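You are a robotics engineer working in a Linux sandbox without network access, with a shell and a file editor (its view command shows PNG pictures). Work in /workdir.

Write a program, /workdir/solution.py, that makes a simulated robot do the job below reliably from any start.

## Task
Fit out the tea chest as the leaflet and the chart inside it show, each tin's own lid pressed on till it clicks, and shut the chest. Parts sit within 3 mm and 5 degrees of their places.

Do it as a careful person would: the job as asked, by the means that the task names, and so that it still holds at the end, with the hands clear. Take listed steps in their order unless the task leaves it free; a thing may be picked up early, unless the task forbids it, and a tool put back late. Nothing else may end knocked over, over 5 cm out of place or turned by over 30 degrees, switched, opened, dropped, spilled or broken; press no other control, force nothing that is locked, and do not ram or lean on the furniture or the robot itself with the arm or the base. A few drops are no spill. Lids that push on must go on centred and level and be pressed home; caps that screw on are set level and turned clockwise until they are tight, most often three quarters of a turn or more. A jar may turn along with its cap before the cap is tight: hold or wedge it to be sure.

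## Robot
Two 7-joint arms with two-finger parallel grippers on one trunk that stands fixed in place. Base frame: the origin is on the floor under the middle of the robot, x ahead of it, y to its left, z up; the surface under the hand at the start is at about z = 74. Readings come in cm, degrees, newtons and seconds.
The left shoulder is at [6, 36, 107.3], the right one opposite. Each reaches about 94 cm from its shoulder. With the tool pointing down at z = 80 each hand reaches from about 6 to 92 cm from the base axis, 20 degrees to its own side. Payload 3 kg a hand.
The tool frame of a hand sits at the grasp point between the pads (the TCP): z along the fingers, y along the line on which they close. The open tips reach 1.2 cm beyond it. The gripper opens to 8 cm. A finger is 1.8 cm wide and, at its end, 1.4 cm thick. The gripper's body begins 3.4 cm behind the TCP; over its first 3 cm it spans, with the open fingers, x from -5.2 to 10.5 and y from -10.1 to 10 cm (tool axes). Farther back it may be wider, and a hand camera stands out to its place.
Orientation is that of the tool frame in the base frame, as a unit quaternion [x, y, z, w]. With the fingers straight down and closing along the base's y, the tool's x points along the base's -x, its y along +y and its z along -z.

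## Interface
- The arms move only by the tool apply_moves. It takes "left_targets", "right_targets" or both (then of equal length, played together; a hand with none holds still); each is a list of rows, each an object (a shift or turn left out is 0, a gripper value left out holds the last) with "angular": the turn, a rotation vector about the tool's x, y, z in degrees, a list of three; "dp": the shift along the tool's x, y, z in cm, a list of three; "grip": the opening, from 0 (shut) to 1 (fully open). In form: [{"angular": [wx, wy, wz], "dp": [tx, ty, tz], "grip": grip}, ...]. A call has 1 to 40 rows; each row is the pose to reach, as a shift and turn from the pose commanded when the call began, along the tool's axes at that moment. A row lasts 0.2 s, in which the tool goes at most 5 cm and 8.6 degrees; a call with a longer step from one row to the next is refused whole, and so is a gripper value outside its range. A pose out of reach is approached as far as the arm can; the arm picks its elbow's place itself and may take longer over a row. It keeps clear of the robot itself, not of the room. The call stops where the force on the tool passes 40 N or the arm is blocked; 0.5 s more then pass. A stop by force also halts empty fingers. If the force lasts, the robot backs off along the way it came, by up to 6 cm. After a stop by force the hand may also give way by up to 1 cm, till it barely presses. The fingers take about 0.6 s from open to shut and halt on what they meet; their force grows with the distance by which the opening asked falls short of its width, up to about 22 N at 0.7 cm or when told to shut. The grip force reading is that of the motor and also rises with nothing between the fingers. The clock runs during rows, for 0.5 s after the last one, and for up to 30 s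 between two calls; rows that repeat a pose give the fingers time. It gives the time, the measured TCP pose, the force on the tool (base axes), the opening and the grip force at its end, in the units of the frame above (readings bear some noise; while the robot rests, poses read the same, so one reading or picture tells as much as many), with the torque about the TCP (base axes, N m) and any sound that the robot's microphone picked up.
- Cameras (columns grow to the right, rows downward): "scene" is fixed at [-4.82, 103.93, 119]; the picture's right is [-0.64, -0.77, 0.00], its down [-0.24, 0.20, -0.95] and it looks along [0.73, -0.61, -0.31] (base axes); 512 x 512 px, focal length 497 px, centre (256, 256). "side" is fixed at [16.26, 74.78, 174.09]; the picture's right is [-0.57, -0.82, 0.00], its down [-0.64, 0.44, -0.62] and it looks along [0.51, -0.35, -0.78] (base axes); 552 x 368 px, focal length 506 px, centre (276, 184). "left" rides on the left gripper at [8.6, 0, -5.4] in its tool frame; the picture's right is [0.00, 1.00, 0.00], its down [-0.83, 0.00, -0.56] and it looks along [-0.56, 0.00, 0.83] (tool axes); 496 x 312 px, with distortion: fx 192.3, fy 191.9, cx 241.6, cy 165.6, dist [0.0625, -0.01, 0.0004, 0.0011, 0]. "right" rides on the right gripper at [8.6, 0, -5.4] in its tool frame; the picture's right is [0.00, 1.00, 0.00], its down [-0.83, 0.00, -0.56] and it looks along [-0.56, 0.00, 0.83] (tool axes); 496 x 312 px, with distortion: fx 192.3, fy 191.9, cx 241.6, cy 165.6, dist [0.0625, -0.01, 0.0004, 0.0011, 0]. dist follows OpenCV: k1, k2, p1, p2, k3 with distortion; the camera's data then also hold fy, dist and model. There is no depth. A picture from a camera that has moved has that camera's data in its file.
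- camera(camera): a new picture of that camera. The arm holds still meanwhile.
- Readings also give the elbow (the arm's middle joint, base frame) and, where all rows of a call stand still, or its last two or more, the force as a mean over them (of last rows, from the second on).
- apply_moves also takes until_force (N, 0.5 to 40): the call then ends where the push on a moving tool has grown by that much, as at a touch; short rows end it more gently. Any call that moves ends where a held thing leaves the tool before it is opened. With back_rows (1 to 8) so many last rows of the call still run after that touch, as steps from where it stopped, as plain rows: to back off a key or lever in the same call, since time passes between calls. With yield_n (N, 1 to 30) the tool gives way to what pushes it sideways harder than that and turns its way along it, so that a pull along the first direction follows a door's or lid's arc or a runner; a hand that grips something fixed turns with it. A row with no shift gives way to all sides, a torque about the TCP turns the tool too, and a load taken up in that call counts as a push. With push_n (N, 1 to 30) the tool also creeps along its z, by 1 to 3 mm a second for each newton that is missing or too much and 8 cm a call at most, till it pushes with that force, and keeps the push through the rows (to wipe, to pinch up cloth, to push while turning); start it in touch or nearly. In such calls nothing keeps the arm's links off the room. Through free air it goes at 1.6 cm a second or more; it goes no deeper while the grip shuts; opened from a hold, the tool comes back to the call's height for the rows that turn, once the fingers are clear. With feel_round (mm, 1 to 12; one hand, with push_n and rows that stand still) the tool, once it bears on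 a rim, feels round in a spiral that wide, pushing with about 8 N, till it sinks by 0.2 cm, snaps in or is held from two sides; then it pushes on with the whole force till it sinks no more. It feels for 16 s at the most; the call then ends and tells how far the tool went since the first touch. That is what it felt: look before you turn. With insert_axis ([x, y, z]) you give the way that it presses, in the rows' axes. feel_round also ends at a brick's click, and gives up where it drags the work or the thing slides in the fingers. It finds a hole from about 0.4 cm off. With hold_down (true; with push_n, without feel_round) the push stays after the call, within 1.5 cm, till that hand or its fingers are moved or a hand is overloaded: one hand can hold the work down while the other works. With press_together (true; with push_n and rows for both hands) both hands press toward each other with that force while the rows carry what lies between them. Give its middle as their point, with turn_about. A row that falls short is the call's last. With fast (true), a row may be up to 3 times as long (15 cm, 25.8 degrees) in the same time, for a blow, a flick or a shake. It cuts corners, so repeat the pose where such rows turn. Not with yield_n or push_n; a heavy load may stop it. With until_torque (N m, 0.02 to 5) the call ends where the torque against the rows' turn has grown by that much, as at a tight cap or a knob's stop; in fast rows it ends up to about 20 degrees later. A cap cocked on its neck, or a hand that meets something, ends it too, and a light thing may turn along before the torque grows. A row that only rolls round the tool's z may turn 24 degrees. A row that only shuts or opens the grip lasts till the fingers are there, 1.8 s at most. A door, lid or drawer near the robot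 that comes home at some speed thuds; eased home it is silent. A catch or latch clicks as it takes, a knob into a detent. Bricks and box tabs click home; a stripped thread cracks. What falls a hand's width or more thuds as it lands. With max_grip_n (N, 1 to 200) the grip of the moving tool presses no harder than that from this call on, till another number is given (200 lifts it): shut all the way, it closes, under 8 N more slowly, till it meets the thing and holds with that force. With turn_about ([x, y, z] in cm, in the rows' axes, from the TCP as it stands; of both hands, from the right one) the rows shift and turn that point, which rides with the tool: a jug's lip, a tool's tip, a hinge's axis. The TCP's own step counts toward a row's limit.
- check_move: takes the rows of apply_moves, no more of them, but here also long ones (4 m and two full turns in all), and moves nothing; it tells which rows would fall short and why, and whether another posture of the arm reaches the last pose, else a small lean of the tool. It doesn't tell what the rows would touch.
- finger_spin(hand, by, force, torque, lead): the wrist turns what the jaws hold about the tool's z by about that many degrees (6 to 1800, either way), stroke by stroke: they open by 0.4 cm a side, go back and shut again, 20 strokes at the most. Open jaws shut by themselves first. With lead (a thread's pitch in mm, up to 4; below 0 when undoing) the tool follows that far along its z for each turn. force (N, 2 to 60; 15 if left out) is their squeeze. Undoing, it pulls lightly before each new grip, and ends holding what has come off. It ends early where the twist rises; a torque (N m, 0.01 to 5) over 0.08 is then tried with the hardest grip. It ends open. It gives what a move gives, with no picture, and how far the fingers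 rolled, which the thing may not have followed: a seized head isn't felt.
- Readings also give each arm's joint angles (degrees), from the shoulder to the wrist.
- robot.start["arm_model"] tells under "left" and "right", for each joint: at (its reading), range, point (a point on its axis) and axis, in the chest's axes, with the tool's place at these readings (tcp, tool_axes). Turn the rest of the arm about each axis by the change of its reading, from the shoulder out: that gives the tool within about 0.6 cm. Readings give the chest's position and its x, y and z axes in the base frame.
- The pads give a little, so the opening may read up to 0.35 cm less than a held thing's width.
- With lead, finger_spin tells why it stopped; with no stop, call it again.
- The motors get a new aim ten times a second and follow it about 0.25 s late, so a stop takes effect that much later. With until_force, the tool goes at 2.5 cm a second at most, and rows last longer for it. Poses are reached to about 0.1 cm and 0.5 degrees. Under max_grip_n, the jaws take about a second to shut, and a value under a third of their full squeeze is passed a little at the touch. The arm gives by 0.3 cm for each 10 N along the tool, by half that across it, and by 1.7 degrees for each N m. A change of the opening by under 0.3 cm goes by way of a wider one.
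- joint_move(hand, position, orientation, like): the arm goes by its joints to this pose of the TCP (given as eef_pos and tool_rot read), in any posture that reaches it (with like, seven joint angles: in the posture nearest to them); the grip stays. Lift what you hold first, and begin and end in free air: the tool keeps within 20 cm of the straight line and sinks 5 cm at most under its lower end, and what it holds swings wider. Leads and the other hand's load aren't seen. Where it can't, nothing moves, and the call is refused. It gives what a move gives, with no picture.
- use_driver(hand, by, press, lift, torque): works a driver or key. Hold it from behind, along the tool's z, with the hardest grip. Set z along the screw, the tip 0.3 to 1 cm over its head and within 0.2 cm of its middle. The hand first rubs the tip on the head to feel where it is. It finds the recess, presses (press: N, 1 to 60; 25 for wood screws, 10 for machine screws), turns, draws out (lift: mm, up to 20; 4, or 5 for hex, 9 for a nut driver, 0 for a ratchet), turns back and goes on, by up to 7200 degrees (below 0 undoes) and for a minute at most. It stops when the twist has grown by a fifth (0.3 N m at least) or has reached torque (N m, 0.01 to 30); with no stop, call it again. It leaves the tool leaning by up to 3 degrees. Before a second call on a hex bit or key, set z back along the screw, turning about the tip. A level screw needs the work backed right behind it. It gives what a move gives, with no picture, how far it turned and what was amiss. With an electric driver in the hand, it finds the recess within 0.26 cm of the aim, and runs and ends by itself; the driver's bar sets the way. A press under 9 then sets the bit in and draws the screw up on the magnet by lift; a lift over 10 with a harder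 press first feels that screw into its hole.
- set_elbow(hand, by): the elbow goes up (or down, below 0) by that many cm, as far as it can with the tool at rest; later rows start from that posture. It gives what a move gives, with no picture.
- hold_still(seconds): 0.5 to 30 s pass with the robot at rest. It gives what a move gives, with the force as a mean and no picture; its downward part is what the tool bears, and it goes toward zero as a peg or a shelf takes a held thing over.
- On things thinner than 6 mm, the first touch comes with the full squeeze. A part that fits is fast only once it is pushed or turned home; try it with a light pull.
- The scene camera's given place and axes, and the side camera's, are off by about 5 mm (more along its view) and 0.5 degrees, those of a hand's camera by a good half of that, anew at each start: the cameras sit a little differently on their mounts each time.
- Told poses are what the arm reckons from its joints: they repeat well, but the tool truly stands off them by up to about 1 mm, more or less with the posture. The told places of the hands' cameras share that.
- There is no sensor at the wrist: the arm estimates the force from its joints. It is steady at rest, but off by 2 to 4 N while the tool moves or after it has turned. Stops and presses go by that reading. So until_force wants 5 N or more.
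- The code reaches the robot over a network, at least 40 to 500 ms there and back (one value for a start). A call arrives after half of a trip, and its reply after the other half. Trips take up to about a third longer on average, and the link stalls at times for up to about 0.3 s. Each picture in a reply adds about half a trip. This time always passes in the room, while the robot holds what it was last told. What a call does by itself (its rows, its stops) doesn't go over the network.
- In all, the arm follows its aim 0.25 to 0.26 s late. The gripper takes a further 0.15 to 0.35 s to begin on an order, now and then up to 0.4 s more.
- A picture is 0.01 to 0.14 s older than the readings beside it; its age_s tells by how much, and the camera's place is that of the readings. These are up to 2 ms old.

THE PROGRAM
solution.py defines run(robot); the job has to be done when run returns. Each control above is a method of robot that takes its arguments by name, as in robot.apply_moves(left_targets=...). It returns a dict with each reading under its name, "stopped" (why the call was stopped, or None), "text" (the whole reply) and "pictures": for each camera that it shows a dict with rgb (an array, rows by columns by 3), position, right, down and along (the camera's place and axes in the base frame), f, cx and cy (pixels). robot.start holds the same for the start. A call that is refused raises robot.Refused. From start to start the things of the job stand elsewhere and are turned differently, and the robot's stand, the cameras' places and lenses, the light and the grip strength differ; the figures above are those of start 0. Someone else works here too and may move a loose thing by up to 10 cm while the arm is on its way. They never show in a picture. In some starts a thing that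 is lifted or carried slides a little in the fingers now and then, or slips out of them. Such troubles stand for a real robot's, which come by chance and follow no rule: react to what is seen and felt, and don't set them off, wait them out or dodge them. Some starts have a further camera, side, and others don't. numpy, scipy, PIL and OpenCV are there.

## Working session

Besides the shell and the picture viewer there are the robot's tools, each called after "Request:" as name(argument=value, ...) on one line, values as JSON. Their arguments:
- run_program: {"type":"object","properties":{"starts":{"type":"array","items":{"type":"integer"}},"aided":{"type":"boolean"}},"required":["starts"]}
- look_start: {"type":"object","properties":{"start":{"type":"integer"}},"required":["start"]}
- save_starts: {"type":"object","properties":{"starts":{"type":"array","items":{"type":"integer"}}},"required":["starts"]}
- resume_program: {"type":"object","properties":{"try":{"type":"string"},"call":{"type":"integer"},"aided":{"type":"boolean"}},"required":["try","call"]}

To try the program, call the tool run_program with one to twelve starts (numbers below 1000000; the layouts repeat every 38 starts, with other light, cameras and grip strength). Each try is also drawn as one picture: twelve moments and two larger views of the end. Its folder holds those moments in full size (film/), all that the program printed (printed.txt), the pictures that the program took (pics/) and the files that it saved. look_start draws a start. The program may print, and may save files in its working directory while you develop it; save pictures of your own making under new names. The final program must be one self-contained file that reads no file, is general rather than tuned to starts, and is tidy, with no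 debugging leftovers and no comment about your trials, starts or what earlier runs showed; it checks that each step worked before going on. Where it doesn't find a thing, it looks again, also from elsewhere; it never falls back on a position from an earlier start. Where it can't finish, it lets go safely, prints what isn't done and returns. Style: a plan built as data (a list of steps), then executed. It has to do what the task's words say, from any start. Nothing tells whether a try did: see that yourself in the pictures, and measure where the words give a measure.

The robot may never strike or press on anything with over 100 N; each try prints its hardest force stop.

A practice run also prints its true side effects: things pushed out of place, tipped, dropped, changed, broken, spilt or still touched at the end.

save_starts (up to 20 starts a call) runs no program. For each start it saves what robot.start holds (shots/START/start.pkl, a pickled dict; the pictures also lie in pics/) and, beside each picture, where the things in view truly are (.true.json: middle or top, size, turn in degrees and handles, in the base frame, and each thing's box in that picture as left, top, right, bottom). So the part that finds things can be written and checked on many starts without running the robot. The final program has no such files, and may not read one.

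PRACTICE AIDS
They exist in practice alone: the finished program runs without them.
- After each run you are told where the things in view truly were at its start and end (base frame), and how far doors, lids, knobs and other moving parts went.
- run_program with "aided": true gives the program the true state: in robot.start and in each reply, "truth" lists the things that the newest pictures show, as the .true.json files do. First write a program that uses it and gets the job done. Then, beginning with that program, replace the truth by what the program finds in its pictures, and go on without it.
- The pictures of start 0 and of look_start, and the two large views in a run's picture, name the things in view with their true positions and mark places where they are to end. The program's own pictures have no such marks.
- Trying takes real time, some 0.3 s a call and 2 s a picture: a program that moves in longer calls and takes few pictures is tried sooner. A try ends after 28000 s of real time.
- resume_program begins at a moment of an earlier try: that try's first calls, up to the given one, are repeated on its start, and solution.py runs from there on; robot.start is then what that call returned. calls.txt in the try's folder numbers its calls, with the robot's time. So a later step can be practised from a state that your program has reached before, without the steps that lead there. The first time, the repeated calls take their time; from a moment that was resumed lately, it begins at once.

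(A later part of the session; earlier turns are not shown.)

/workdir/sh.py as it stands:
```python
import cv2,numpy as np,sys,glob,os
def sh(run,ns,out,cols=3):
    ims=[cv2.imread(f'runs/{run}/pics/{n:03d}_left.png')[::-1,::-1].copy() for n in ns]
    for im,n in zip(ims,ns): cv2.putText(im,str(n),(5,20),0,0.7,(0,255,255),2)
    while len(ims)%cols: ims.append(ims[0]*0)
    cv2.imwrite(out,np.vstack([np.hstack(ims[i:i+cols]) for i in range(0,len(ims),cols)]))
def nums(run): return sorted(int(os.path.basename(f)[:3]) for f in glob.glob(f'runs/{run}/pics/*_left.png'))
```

View /workdir/tmp/a.png

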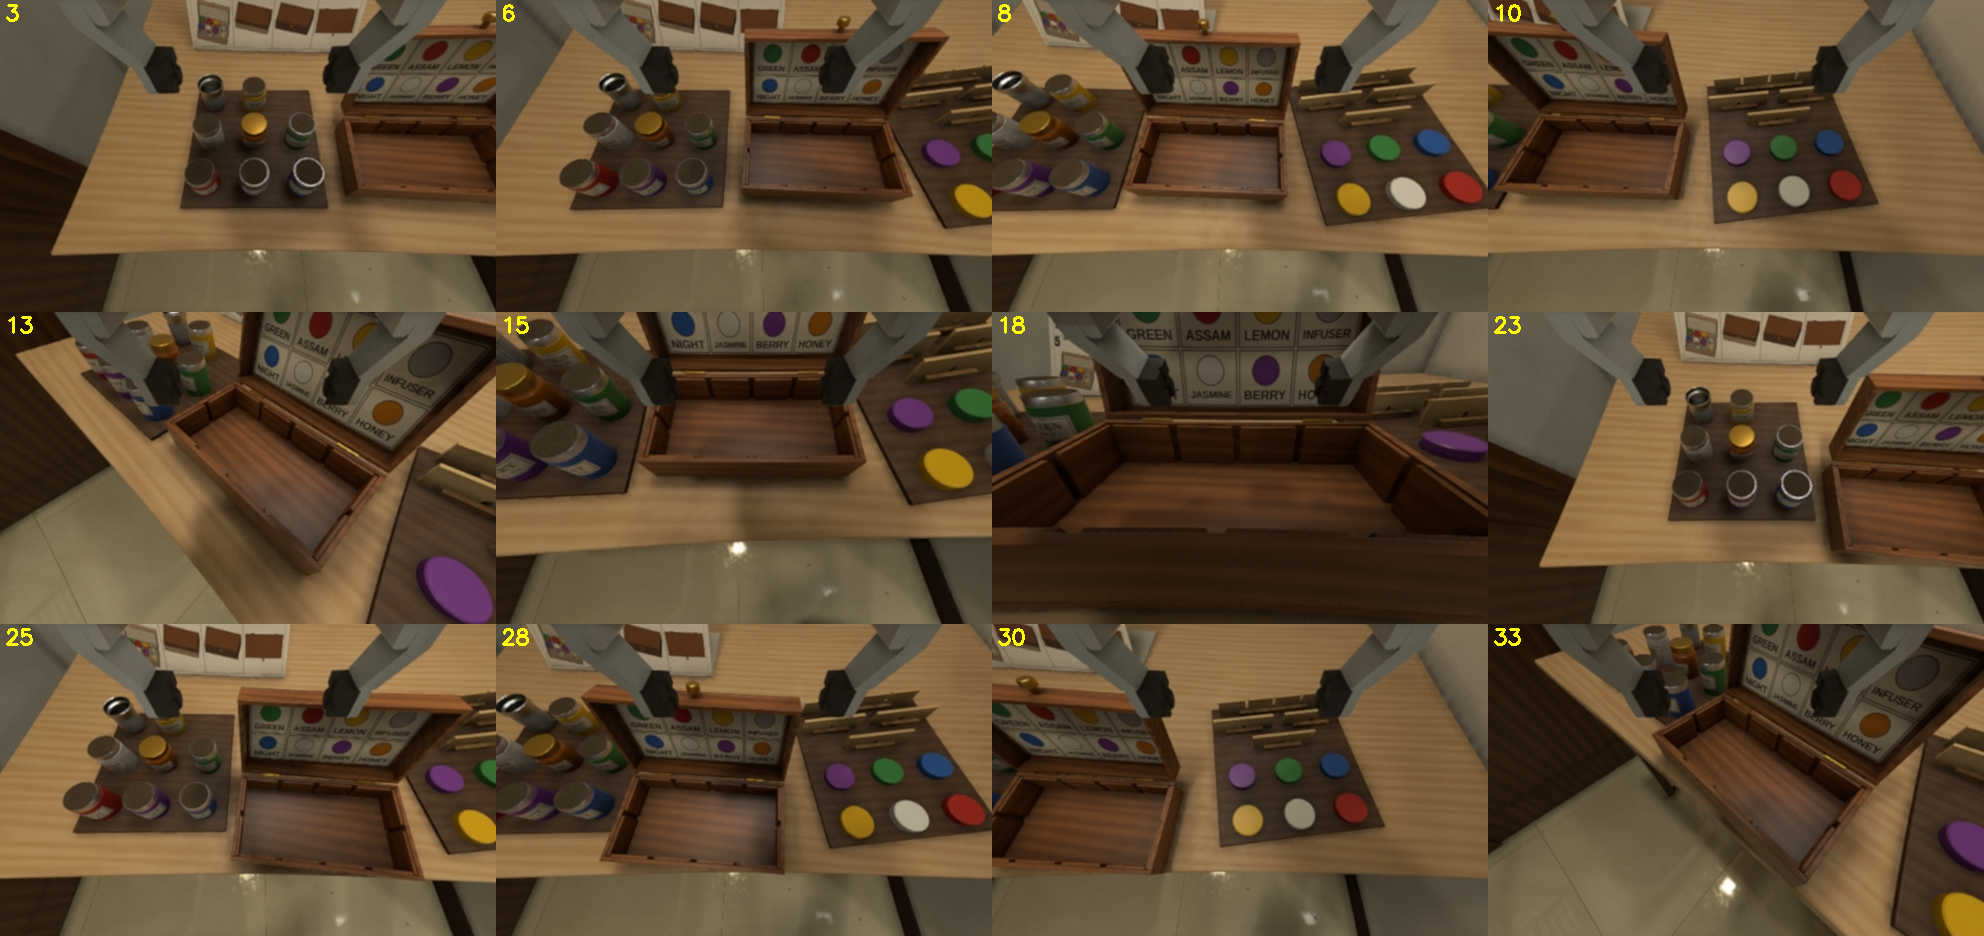

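View /workdir/tmp/b.png

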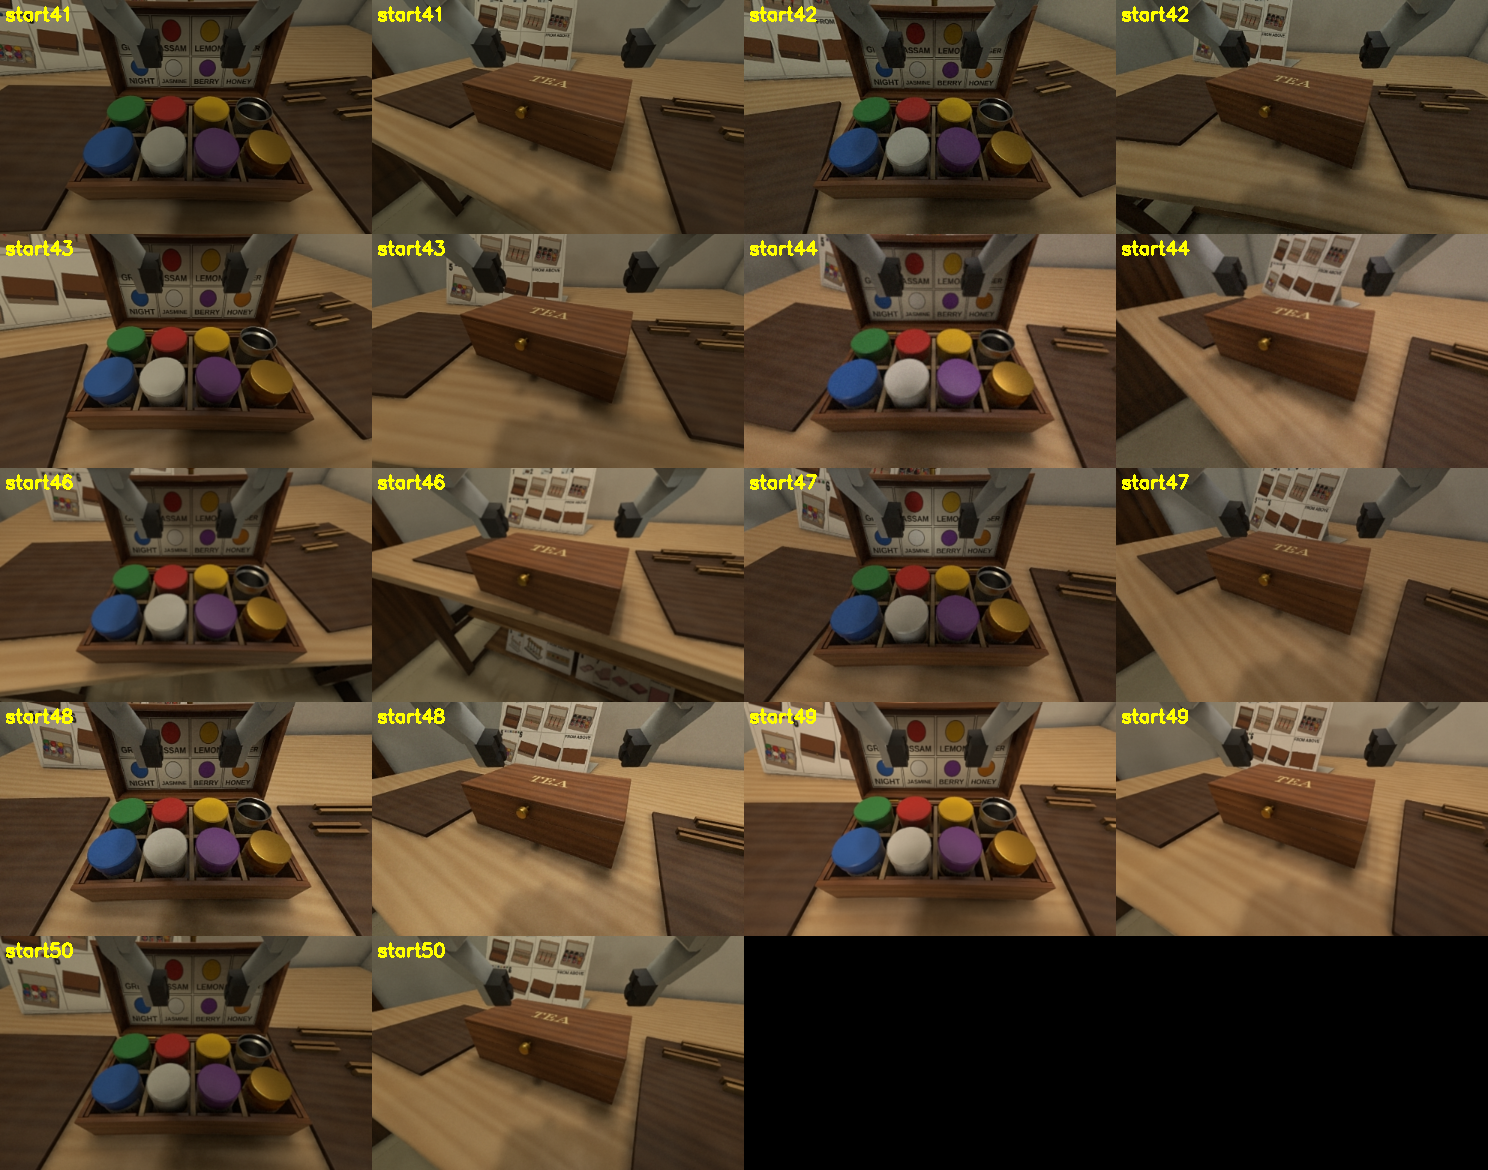

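Request:
run_program(starts=[51,52,53,54,55])

```text
start 51: the program ran to its end; ended at 923 s after 467 calls; force stops 0; side effects: none; picture: runs/042_start51/film.png
truly, at the start (base frame, cm): tea chest middle [69.2, 27.2, 76.7], turned -113.0 degrees; long divider middle [87.5, -4.5, 76.9], turned -90.0 degrees; short divider middle [82.5, 3.0, 76.9], turned -90.0 degrees; short divider middle [82.5, -12.0, 76.9], turned -90.0 degrees; short divider middle [77.5, -4.5, 76.9], turned -90.0 degrees; green tea tin middle [73.0, 49.4, 78.0], turned -104.0 degrees; red tea tin middle [64.0, 66.6, 78.0], turned -90.0 degrees; yellow tea tin middle [82.0, 58.0, 78.0], turned -76.0 degrees; blue tea tin middle [64.0, 49.4, 78.0], turned -104.0 degrees; white tea tin middle [73.0, 66.6, 78.0], turned -90.0 degrees; purple tea tin middle [64.0, 58.0, 78.0], turned -76.0 degrees; tea infuser middle [82.0, 66.6, 78.2], turned 180.0 degrees; small honey jar middle [73.0, 58.0, 78.1], turned -90.0 degrees; green tin lid middle [70.8, -4.5, 75.6], turned 180.0 degrees; red tin lid middle [62.2, -13.7, 75.6], turned 180.0 degrees; yellow tin lid middle [62.2, 4.7, 75.6], turned 180.0 degrees
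truly, at the end (base frame, cm): tea chest middle [69.4, 27.4, 76.7], turned -113.0 degrees; long divider middle [69.4, 27.3, 77.0], turned -113.0 degrees; short divider middle [71.9, 33.1, 77.0], turned -23.0 degrees; short divider middle [69.5, 27.4, 77.0], turned -23.0 degrees; short divider middle [67.0, 21.7, 77.0], turned -23.0 degrees; green tea tin middle [76.0, 34.8, 78.1], turned -112.0 degrees; red tea tin middle [73.5, 29.0, 78.1], turned -113.0 degrees; yellow tea tin middle [71.1, 23.3, 78.1], turned -113.0 degrees; blue tea tin middle [70.3, 37.1, 78.1], turned -112.0 degrees; white tea tin middle [67.8, 31.4, 78.1], turned -111.0 degrees; purple tea tin middle [65.4, 25.7, 78.1], turned -113.0 degrees; tea infuser middle [68.6, 17.6, 78.3], turned 127.0 degrees; small honey jar middle [63.1, 20.0, 78.2], turned -113.0 degrees; green tin lid middle [76.0, 34.8, 80.9], turned -153.0 degrees; red tin lid middle [73.5, 29.0, 80.9], turned 127.0 degrees; yellow tin lid middle [71.1, 23.3, 80.9], turned 127.0 degrees
Trying to fill cell 3 of the back row: the left hand was stopped in row 5 (left hand): the force on the tool changed by as much as was asked; the commanded pose now lies on the row's line, as far along as the tool got.
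The tea chest is fitted out and shut.

start 52: the program ran to its end; ended at 745 s after 429 calls; force stops 0; side effects: none; picture: runs/042_start52/film.png
truly, at the start (base frame, cm): tea chest middle [75.3, 30.1, 76.7], turned -91.0 degrees; long divider middle [87.6, -6.3, 76.9], turned -99.0 degrees; short divider middle [83.8, 1.9, 76.9], turned -99.0 degrees; short divider middle [81.6, -12.9, 76.9], turned -99.0 degrees; short divider middle [77.8, -4.8, 76.9], turned -99.0 degrees; green tea tin middle [73.2, 51.2, 78.0], turned -102.0 degrees; red tea tin middle [63.6, 68.0, 78.0], turned -88.0 degrees; yellow tea tin middle [81.9, 60.1, 78.0], turned -74.0 degrees; blue tea tin middle [64.2, 50.8, 78.0], turned -102.0 degrees; white tea tin middle [72.6, 68.3, 78.0], turned -88.0 degrees; purple tea tin middle [63.9, 59.4, 78.0], turned -74.0 degrees; tea infuser middle [81.6, 68.7, 78.2], turned -178.0 degrees; small honey jar middle [72.9, 59.7, 78.1], turned -88.0 degrees; green tin lid middle [71.1, -3.8, 75.6], turned 171.0 degrees; red tin lid middle [61.3, -11.6, 75.6], turned 171.0 degrees; yellow tin lid middle [64.0, 6.6, 75.6], turned 171.0 degrees
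truly, at the end (base frame, cm): tea chest middle [75.3, 30.2, 76.7], turned -92.0 degrees; long divider middle [75.3, 30.2, 77.0], turned -92.0 degrees; short divider middle [75.6, 36.4, 77.0], turned -2.0 degrees; short divider middle [75.3, 30.2, 77.0], turned -2.0 degrees; short divider middle [75.2, 24.0, 77.0], turned -2.0 degrees; green tea tin middle [78.7, 39.4, 78.1], turned -91.0 degrees; red tea tin middle [78.5, 33.1, 78.1], turned -93.0 degrees; yellow tea tin middle [78.4, 27.0, 78.1], turned -92.0 degrees; blue tea tin middle [72.6, 39.6, 78.1], turned -91.0 degrees; white tea tin middle [72.5, 33.5, 78.1], turned -92.0 degrees; purple tea tin middle [72.2, 27.2, 78.1], turned -92.0 degrees; tea infuser middle [78.1, 20.8, 78.3], turned 150.0 degrees; small honey jar middle [72.0, 20.9, 78.2], turned -92.0 degrees; green tin lid middle [78.7, 39.4, 80.9], turned -145.0 degrees; red tin lid middle [78.5, 33.1, 80.9], turned 140.0 degrees; yellow tin lid middle [78.4, 27.0, 80.9], turned 140.0 degrees
The tea chest is fitted out and shut.

start 53: the program ran to its end; ended at 876 s after 441 calls; force stops 0; side effects: none; picture: runs/042_start53/film.png
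truly, at the start (base frame, cm): tea chest middle [69.0, 29.1, 76.7], turned -86.0 degrees; long divider middle [87.8, -6.5, 76.9], turned -97.0 degrees; short divider middle [83.8, 1.6, 76.9], turned -97.0 degrees; short divider middle [82.0, -13.3, 76.9], turned -97.0 degrees; short divider middle [77.9, -5.3, 76.9], turned -97.0 degrees; green tea tin middle [73.0, 49.4, 78.0], turned -104.0 degrees; red tea tin middle [64.0, 66.6, 78.0], turned -90.0 degrees; yellow tea tin middle [82.0, 58.0, 78.0], turned -76.0 degrees; blue tea tin middle [64.0, 49.4, 78.0], turned -104.0 degrees; white tea tin middle [73.0, 66.6, 78.0], turned -90.0 degrees; purple tea tin middle [64.0, 58.0, 78.0], turned -76.0 degrees; tea infuser middle [82.0, 66.6, 78.2], turned 180.0 degrees; small honey jar middle [73.0, 58.0, 78.1], turned -90.0 degrees; green tin lid middle [71.3, -4.5, 75.6], turned 173.0 degrees; red tin lid middle [61.6, -12.6, 75.6], turned 173.0 degrees; yellow tin lid middle [63.8, 5.7, 75.6], turned 173.0 degrees
truly, at the end (base frame, cm): tea chest middle [69.2, 29.0, 76.7], turned -86.0 degrees; long divider middle [69.2, 29.0, 77.0], turned -86.0 degrees; short divider middle [68.8, 35.2, 77.0], turned 4.0 degrees; short divider middle [69.2, 29.0, 77.0], turned 4.0 degrees; short divider middle [69.7, 22.8, 77.0], turned 4.0 degrees; green tea tin middle [71.7, 38.5, 78.1], turned -85.0 degrees; red tea tin middle [72.1, 32.3, 78.1], turned -86.0 degrees; yellow tea tin middle [72.6, 26.2, 78.1], turned -87.0 degrees; blue tea tin middle [65.5, 38.0, 78.1], turned -85.0 degrees; white tea tin middle [65.9, 31.9, 78.1], turned -86.0 degrees; purple tea tin middle [66.4, 25.7, 78.1], turned -86.0 degrees; tea infuser middle [72.9, 20.0, 78.3], turned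 153.0 degrees; small honey jar middle [66.8, 19.5, 78.2], turned -86.0 degrees; green tin lid middle [71.7, 38.5, 80.9], turned -122.0 degrees; red tin lid middle [72.1, 32.3, 80.9], turned 147.0 degrees; blue tin lid middle [65.5, 38.0, 80.9], turned 148.0 degrees
The tea chest is fitted out and shut.

start 54: the program ran to its end; ended at 918 s after 465 calls; force stops 0; side effects: none; picture: runs/042_start54/film.png
truly, at the start (base frame, cm): tea chest middle [69.6, 27.7, 76.7], turned -89.0 degrees; long divider middle [88.0, -2.6, 76.9], turned -83.0 degrees; short divider middle [82.2, 4.2, 76.9], turned -83.0 degrees; short divider middle [83.9, -10.7, 76.9], turned -83.0 degrees; short divider middle [78.1, -3.8, 76.9], turned -83.0 degrees; green tea tin middle [73.0, 49.4, 78.0], turned -104.0 degrees; red tea tin middle [64.0, 66.6, 78.0], turned -90.0 degrees; yellow tea tin middle [82.0, 58.0, 78.0], turned -76.0 degrees; blue tea tin middle [64.0, 49.4, 78.0], turned -104.0 degrees; white tea tin middle [73.0, 66.6, 78.0], turned -90.0 degrees; purple tea tin middle [64.0, 58.0, 78.0], turned -76.0 degrees; tea infuser middle [82.0, 66.6, 78.2], turned 180.0 degrees; small honey jar middle [73.0, 58.0, 78.1], turned -90.0 degrees; green tin lid middle [71.4, -4.6, 75.6], turned -173.0 degrees; red tin lid middle [63.9, -14.7, 75.6], turned -173.0 degrees; yellow tin lid middle [61.8, 3.5, 75.6], turned -173.0 degrees
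truly, at the end (base frame, cm): tea chest middle [69.6, 27.5, 76.7], turned -88.0 degrees; long divider middle [69.7, 27.5, 77.0], turned -88.0 degrees; short divider middle [69.5, 33.7, 77.0], turned 2.0 degrees; short divider middle [69.7, 27.5, 77.0], turned 2.0 degrees; short divider middle [69.9, 21.3, 77.0], turned 2.0 degrees; green tea tin middle [72.5, 36.8, 78.1], turned -88.0 degrees; red tea tin middle [72.8, 30.7, 78.1], turned -89.0 degrees; yellow tea tin middle [72.9, 24.4, 78.1], turned -88.0 degrees; blue tea tin middle [66.4, 36.6, 78.1], turned -87.0 degrees; white tea tin middle [66.5, 30.5, 78.1], turned -89.0 degrees; purple tea tin middle [66.7, 24.3, 78.1], turned -88.0 degrees; tea infuser middle [73.1, 18.3, 78.3], turned 151.0 degrees; small honey jar middle [67.0, 18.1, 78.2], turned -88.0 degrees; green tin lid middle [72.5, 36.8, 80.9], turned -126.0 degrees; red tin lid middle [72.8, 30.7, 80.9], turned 159.0 degrees; yellow tin lid middle [72.9, 24.4, 80.9], turned 159.0 degrees
Trying to shut the chest: the cover is not down.
The tea chest is fitted out and shut.

start 55: the program ran to its end; ended at 727 s after 455 calls; force stops 0; side effects: none; picture: runs/042_start55/film.png
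truly, at the start (base frame, cm): tea chest middle [71.7, 27.5, 76.7], turned -100.0 degrees; long divider middle [87.7, -4.1, 76.9], turned -93.0 degrees; short divider middle [83.1, 3.6, 76.9], turned -93.0 degrees; short divider middle [82.4, -11.4, 76.9], turned -93.0 degrees; short divider middle [77.8, -3.6, 76.9], turned -93.0 degrees; green tea tin middle [73.0, 49.4, 78.0], turned -104.0 degrees; red tea tin middle [64.0, 66.6, 78.0], turned -90.0 degrees; yellow tea tin middle [82.0, 58.0, 78.0], turned -76.0 degrees; blue tea tin middle [64.0, 49.4, 78.0], turned -104.0 degrees; white tea tin middle [73.0, 66.6, 78.0], turned -90.0 degrees; purple tea tin middle [64.0, 58.0, 78.0], turned -76.0 degrees; tea infuser middle [82.0, 66.6, 78.2], turned 180.0 degrees; small honey jar middle [73.0, 58.0, 78.1], turned -90.0 degrees; green tin lid middle [71.1, -3.3, 75.6], turned 177.0 degrees; red tin lid middle [62.0, -12.0, 75.6], turned 177.0 degrees; yellow tin lid middle [62.9, 6.4, 75.6], turned 177.0 degrees
truly, at the end (base frame, cm): tea chest middle [71.8, 27.6, 76.7], turned -100.0 degrees; long divider middle [71.9, 27.6, 77.0], turned -100.0 degrees; short divider middle [73.0, 33.7, 77.0], turned -10.0 degrees; short divider middle [71.9, 27.6, 77.0], turned -10.0 degrees; short divider middle [70.7, 21.5, 77.0], turned -10.0 degrees; green tea tin middle [76.7, 36.2, 78.1], turned -99.0 degrees; red tea tin middle [75.5, 30.2, 78.1], turned -101.0 degrees; yellow tea tin middle [74.5, 24.0, 78.1], turned -101.0 degrees; blue tea tin middle [70.5, 37.4, 78.1], turned -100.0 degrees; white tea tin middle [69.5, 31.2, 78.1], turned -100.0 degrees; purple tea tin middle [68.4, 25.1, 78.1], turned -99.0 degrees; tea infuser middle [73.2, 18.0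, 78.3], turned 140.0 degrees; small honey jar middle [67.2, 18.9, 78.2], turned -100.0 degrees; green tin lid middle [76.7, 36.2, 80.9], turned -142.0 degrees; red tin lid middle [75.5, 30.2, 80.9], turned 138.0 degrees; yellow tin lid middle [74.5, 24.0, 80.9], turned 137.0 degrees
The tea chest is fitted out and shut.
```

```bash
cd /workdir && cmp solution.py runs/042_start55/solution.py && cmp solution.py runs/041_start46/solution.py && echo same && grep -nE "_say|open\(|pickle|truth|start [0-9]|TODO|debug" solution.py; python - <<'E'
import numpy as np
D={46:((60.9,29.9,-95),[(64.8,38.9,-93),(64.3,32.8,-95),(63.9,26.7,-95),(63.3,20.5,None),(58.6,39.5,-93),(58.2,33.3,-95),(57.7,27.1,-95),(57.2,20.9,-95)]),
47:((73.7,29.9,-79),[(75,39.7,-78),(76.3,33.5,-79),(77.3,27.5,-79),(78.3,21.3,None),(69,38.5,-79),(70.1,32.4,-80),(71.2,26.3,-79),(72.4,20.1,-79)]),
48:((75.8,28.4,-86),[(78.3,37.8,-85),(78.8,31.8,-86),(79.2,25.6,-86),(79.6,19.3,None),(72.1,37.4,-85),(72.6,31.2,-86),(73.1,25,-86),(73.5,18.7,-86)]),
49:((74.3,29.6,-92),[(77.7,38.8,-91),(77.7,32.7,-91),(77.4,26.4,-92),(77.1,20.2,None),(71.5,38.9,-91),(71.4,32.8,-92),(71.3,26.7,-92),(71,20.3,-92)]),
50:((74.1,27.5,-89),[(77.1,36.8,-88),(77.3,30.7,-89),(77.4,24.5,-89),(77.4,18.3,None),(70.9,36.7,-88),(71.1,30.5,-89),(71.2,24.4,-90),(71.3,18.1,-89)]),
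51:((69.4,27.4,-113),[(76,34.8,-112),(73.5,29,-113),(71.1,23.3,-113),(68.6,17.6,None),(70.3,37.1,-112),(67.8,31.4,-111),(65.4,25.7,-113),(63.1,20,-113)]),
52:((75.3,30.2,-92),[(78.7,39.4,-91),(78.5,33.1,-93),(78.4,27,-92),(78.1,20.8,None),(72.6,39.6,-91),(72.5,33.5,-92),(72.2,27.2,-92),(72,20.9,-92)]),
53:((69.2,29,-86),[(71.7,38.5,-85),(72.1,32.3,-86),(72.6,26.2,-87),(72.9,20,None),(65.5,38,-85),(65.9,31.9,-86),(66.4,25.7,-86),(66.8,19.5,-86)]),
54:((69.6,27.5,-88),[(72.5,36.8,-88),(72.8,30.7,-89),(72.9,24.4,-88),(73.1,18.3,None),(66.4,36.6,-87),(66.5,30.5,-89),(66.7,24.3,-88),(67,18.1,-88)]),
55:((71.8,27.6,-100),[(76.7,36.2,-99),(75.5,30.2,-101),(74.5,24,-101),(73.2,18,None),(70.5,37.4,-100),(69.5,31.2,-100),(68.4,25.1,-99),(67.2,18.9,-100)])}
for s,((x,y,a),it) in D.items():
    t=np.radians(a+90); R=np.array([[np.cos(t),np.sin(t)],[-np.sin(t),np.cos(t)]])
    off=[np.linalg.norm(R@np.array([p[0]-x,p[1]-y])-((0.5-k//4)*6.2,(1.5-k%4)*6.2)) for k,p in enumerate(it)]
    print(s,'max off %.2f cm'%max(off),'max turn',max(abs(p[2]-a) for p in it if p[2] is not None))
from sh import *
ims=[]
def add(r,k):
    im=cv2.imread(f'runs/{r}/pics/{k:03d}_left.png')[::-1,::-1].copy(); im=cv2.resize(im,None,fx=.75,fy=.75); cv2.putText(im,f'{r[4:]} {k}',(5,20),0,0.6,(0,255,255),2); ims.append(im)
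for s in range(51,56):
    r=f'042_start{s}'; n=nums(r)
    for k in ((n[-3],n[-1]) if s!=54 else (n[-14],n[-13],n[-12],n[-1])): add(r,k)
while len(ims)%4: ims.append(ims[0]*0)
cv2.imwrite('tmp/b.png',np.vstack([np.hstack(ims[i:i+4]) for i in range(0,len(ims),4)]))
n=nums('042_start51'); m=[k for k in n if 205<k<275]; print(m); sh('042_start51',m[:16],'tmp/a.png',4)
E
```

```text
same
46 max off 0.24 cm max turn 2
47 max off 0.23 cm max turn 1
48 max off 0.25 cm max turn 1
49 max off 0.23 cm max turn 1
50 max off 0.16 cm max turn 1
51 max off 0.19 cm max turn 2
52 max off 0.21 cm max turn 1
53 max off 0.12 cm max turn 1
54 max off 0.24 cm max turn 1
55 max off 0.23 cm max turn 1
[214, 217, 219, 221, 226, 228, 231, 233, 235, 237, 239, 241, 244, 246, 248, 254, 262, 264, 271]
```

View /workdir/tmp/b.png

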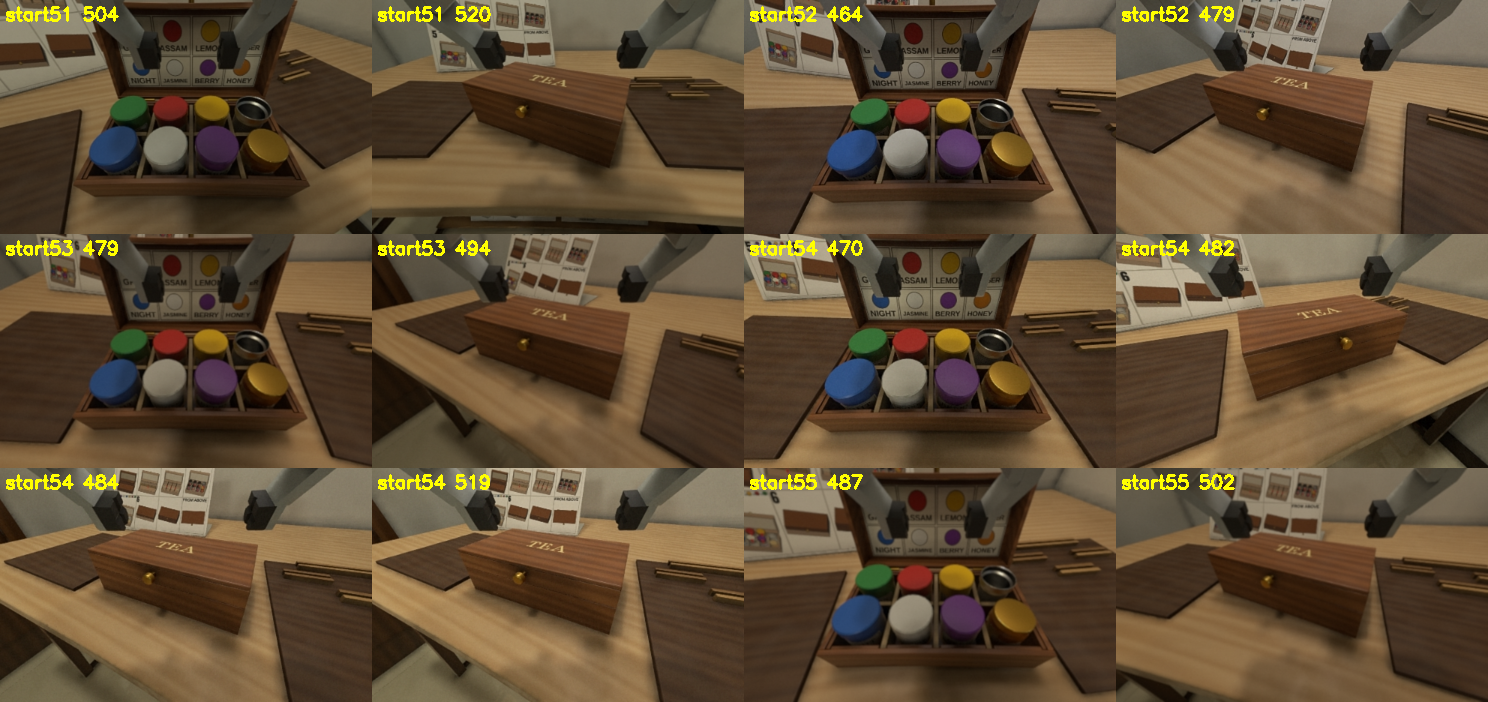

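View /workdir/tmp/a.png

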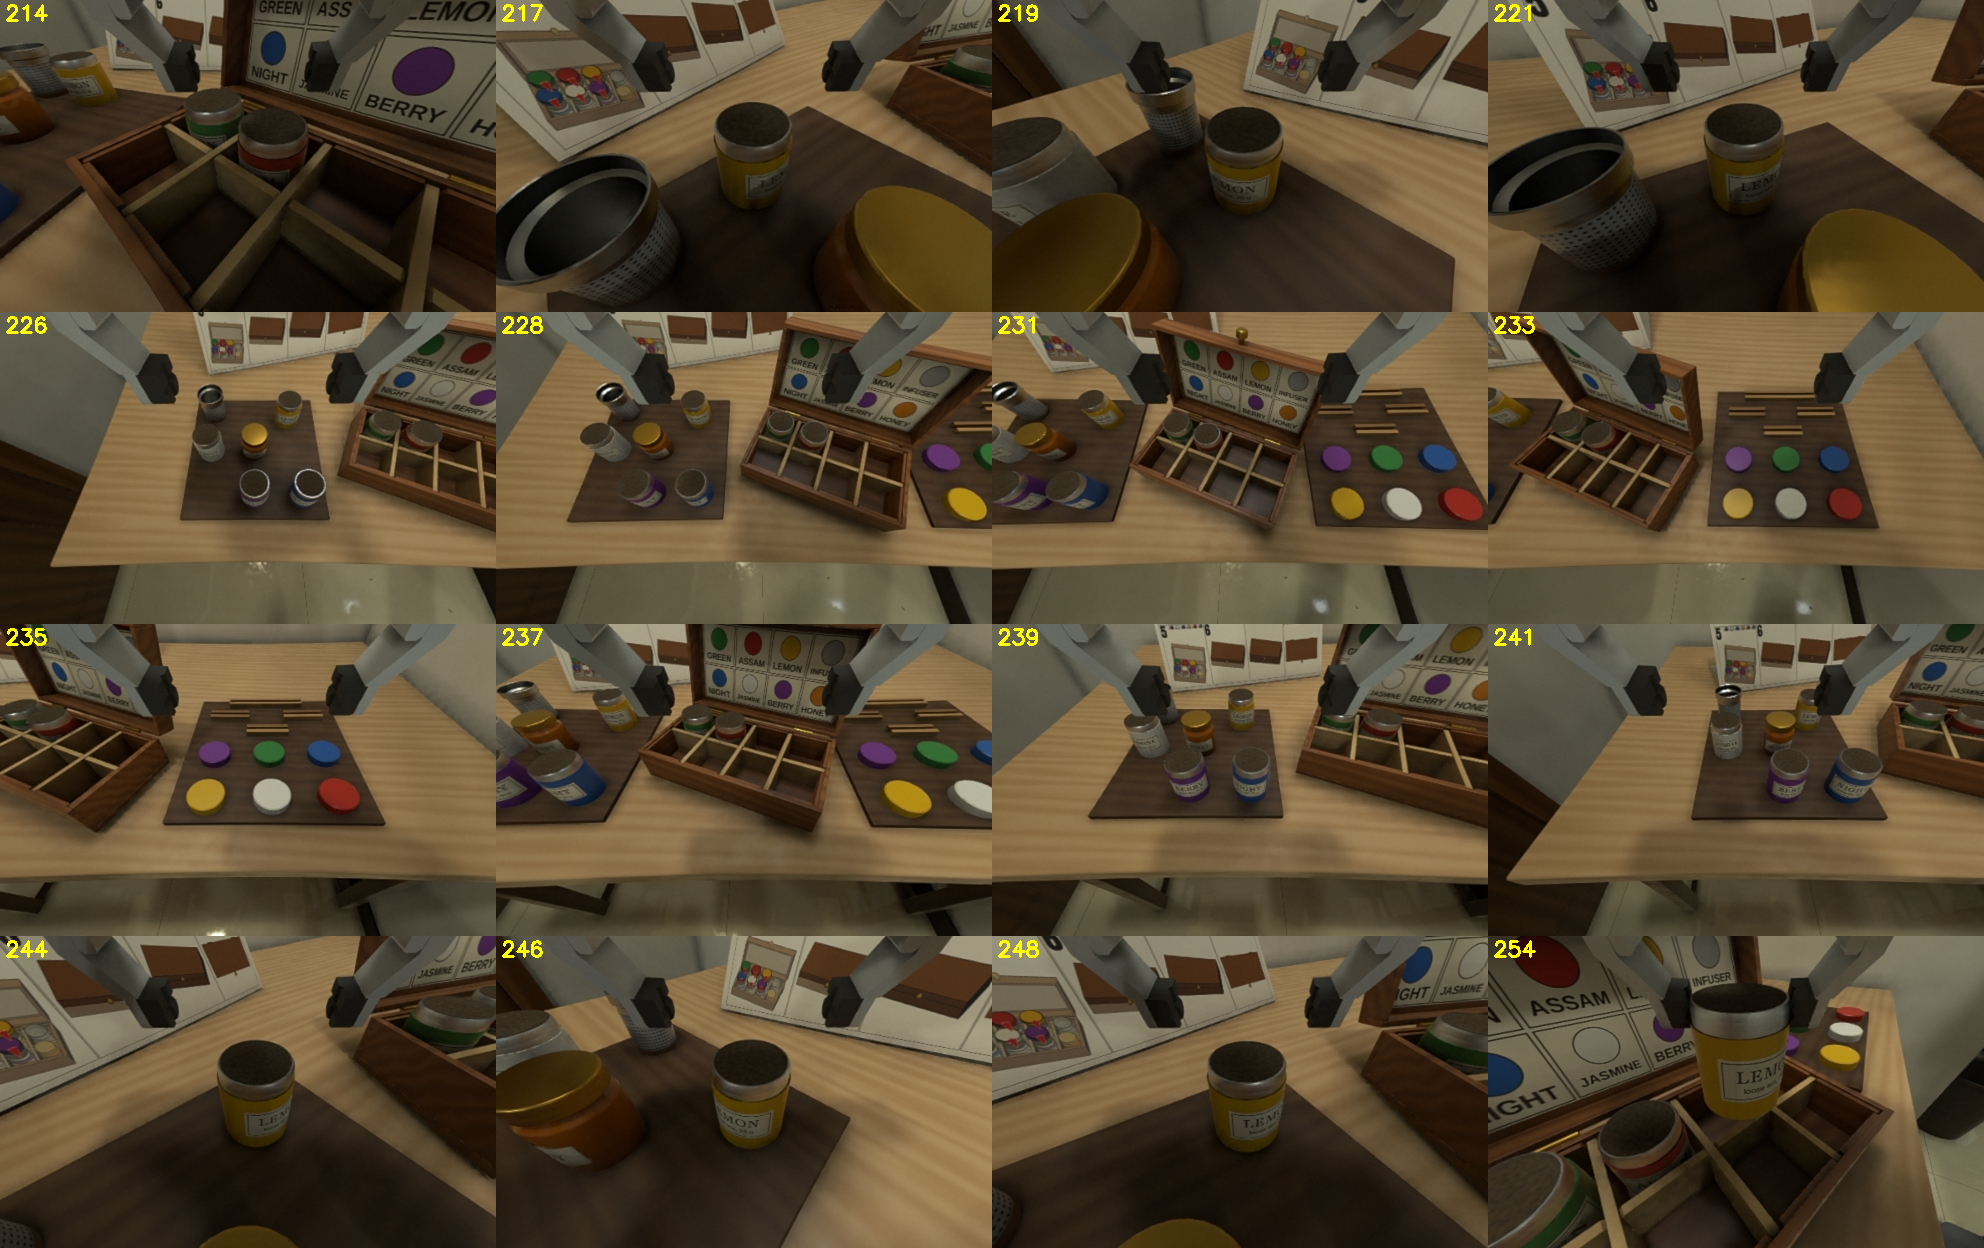

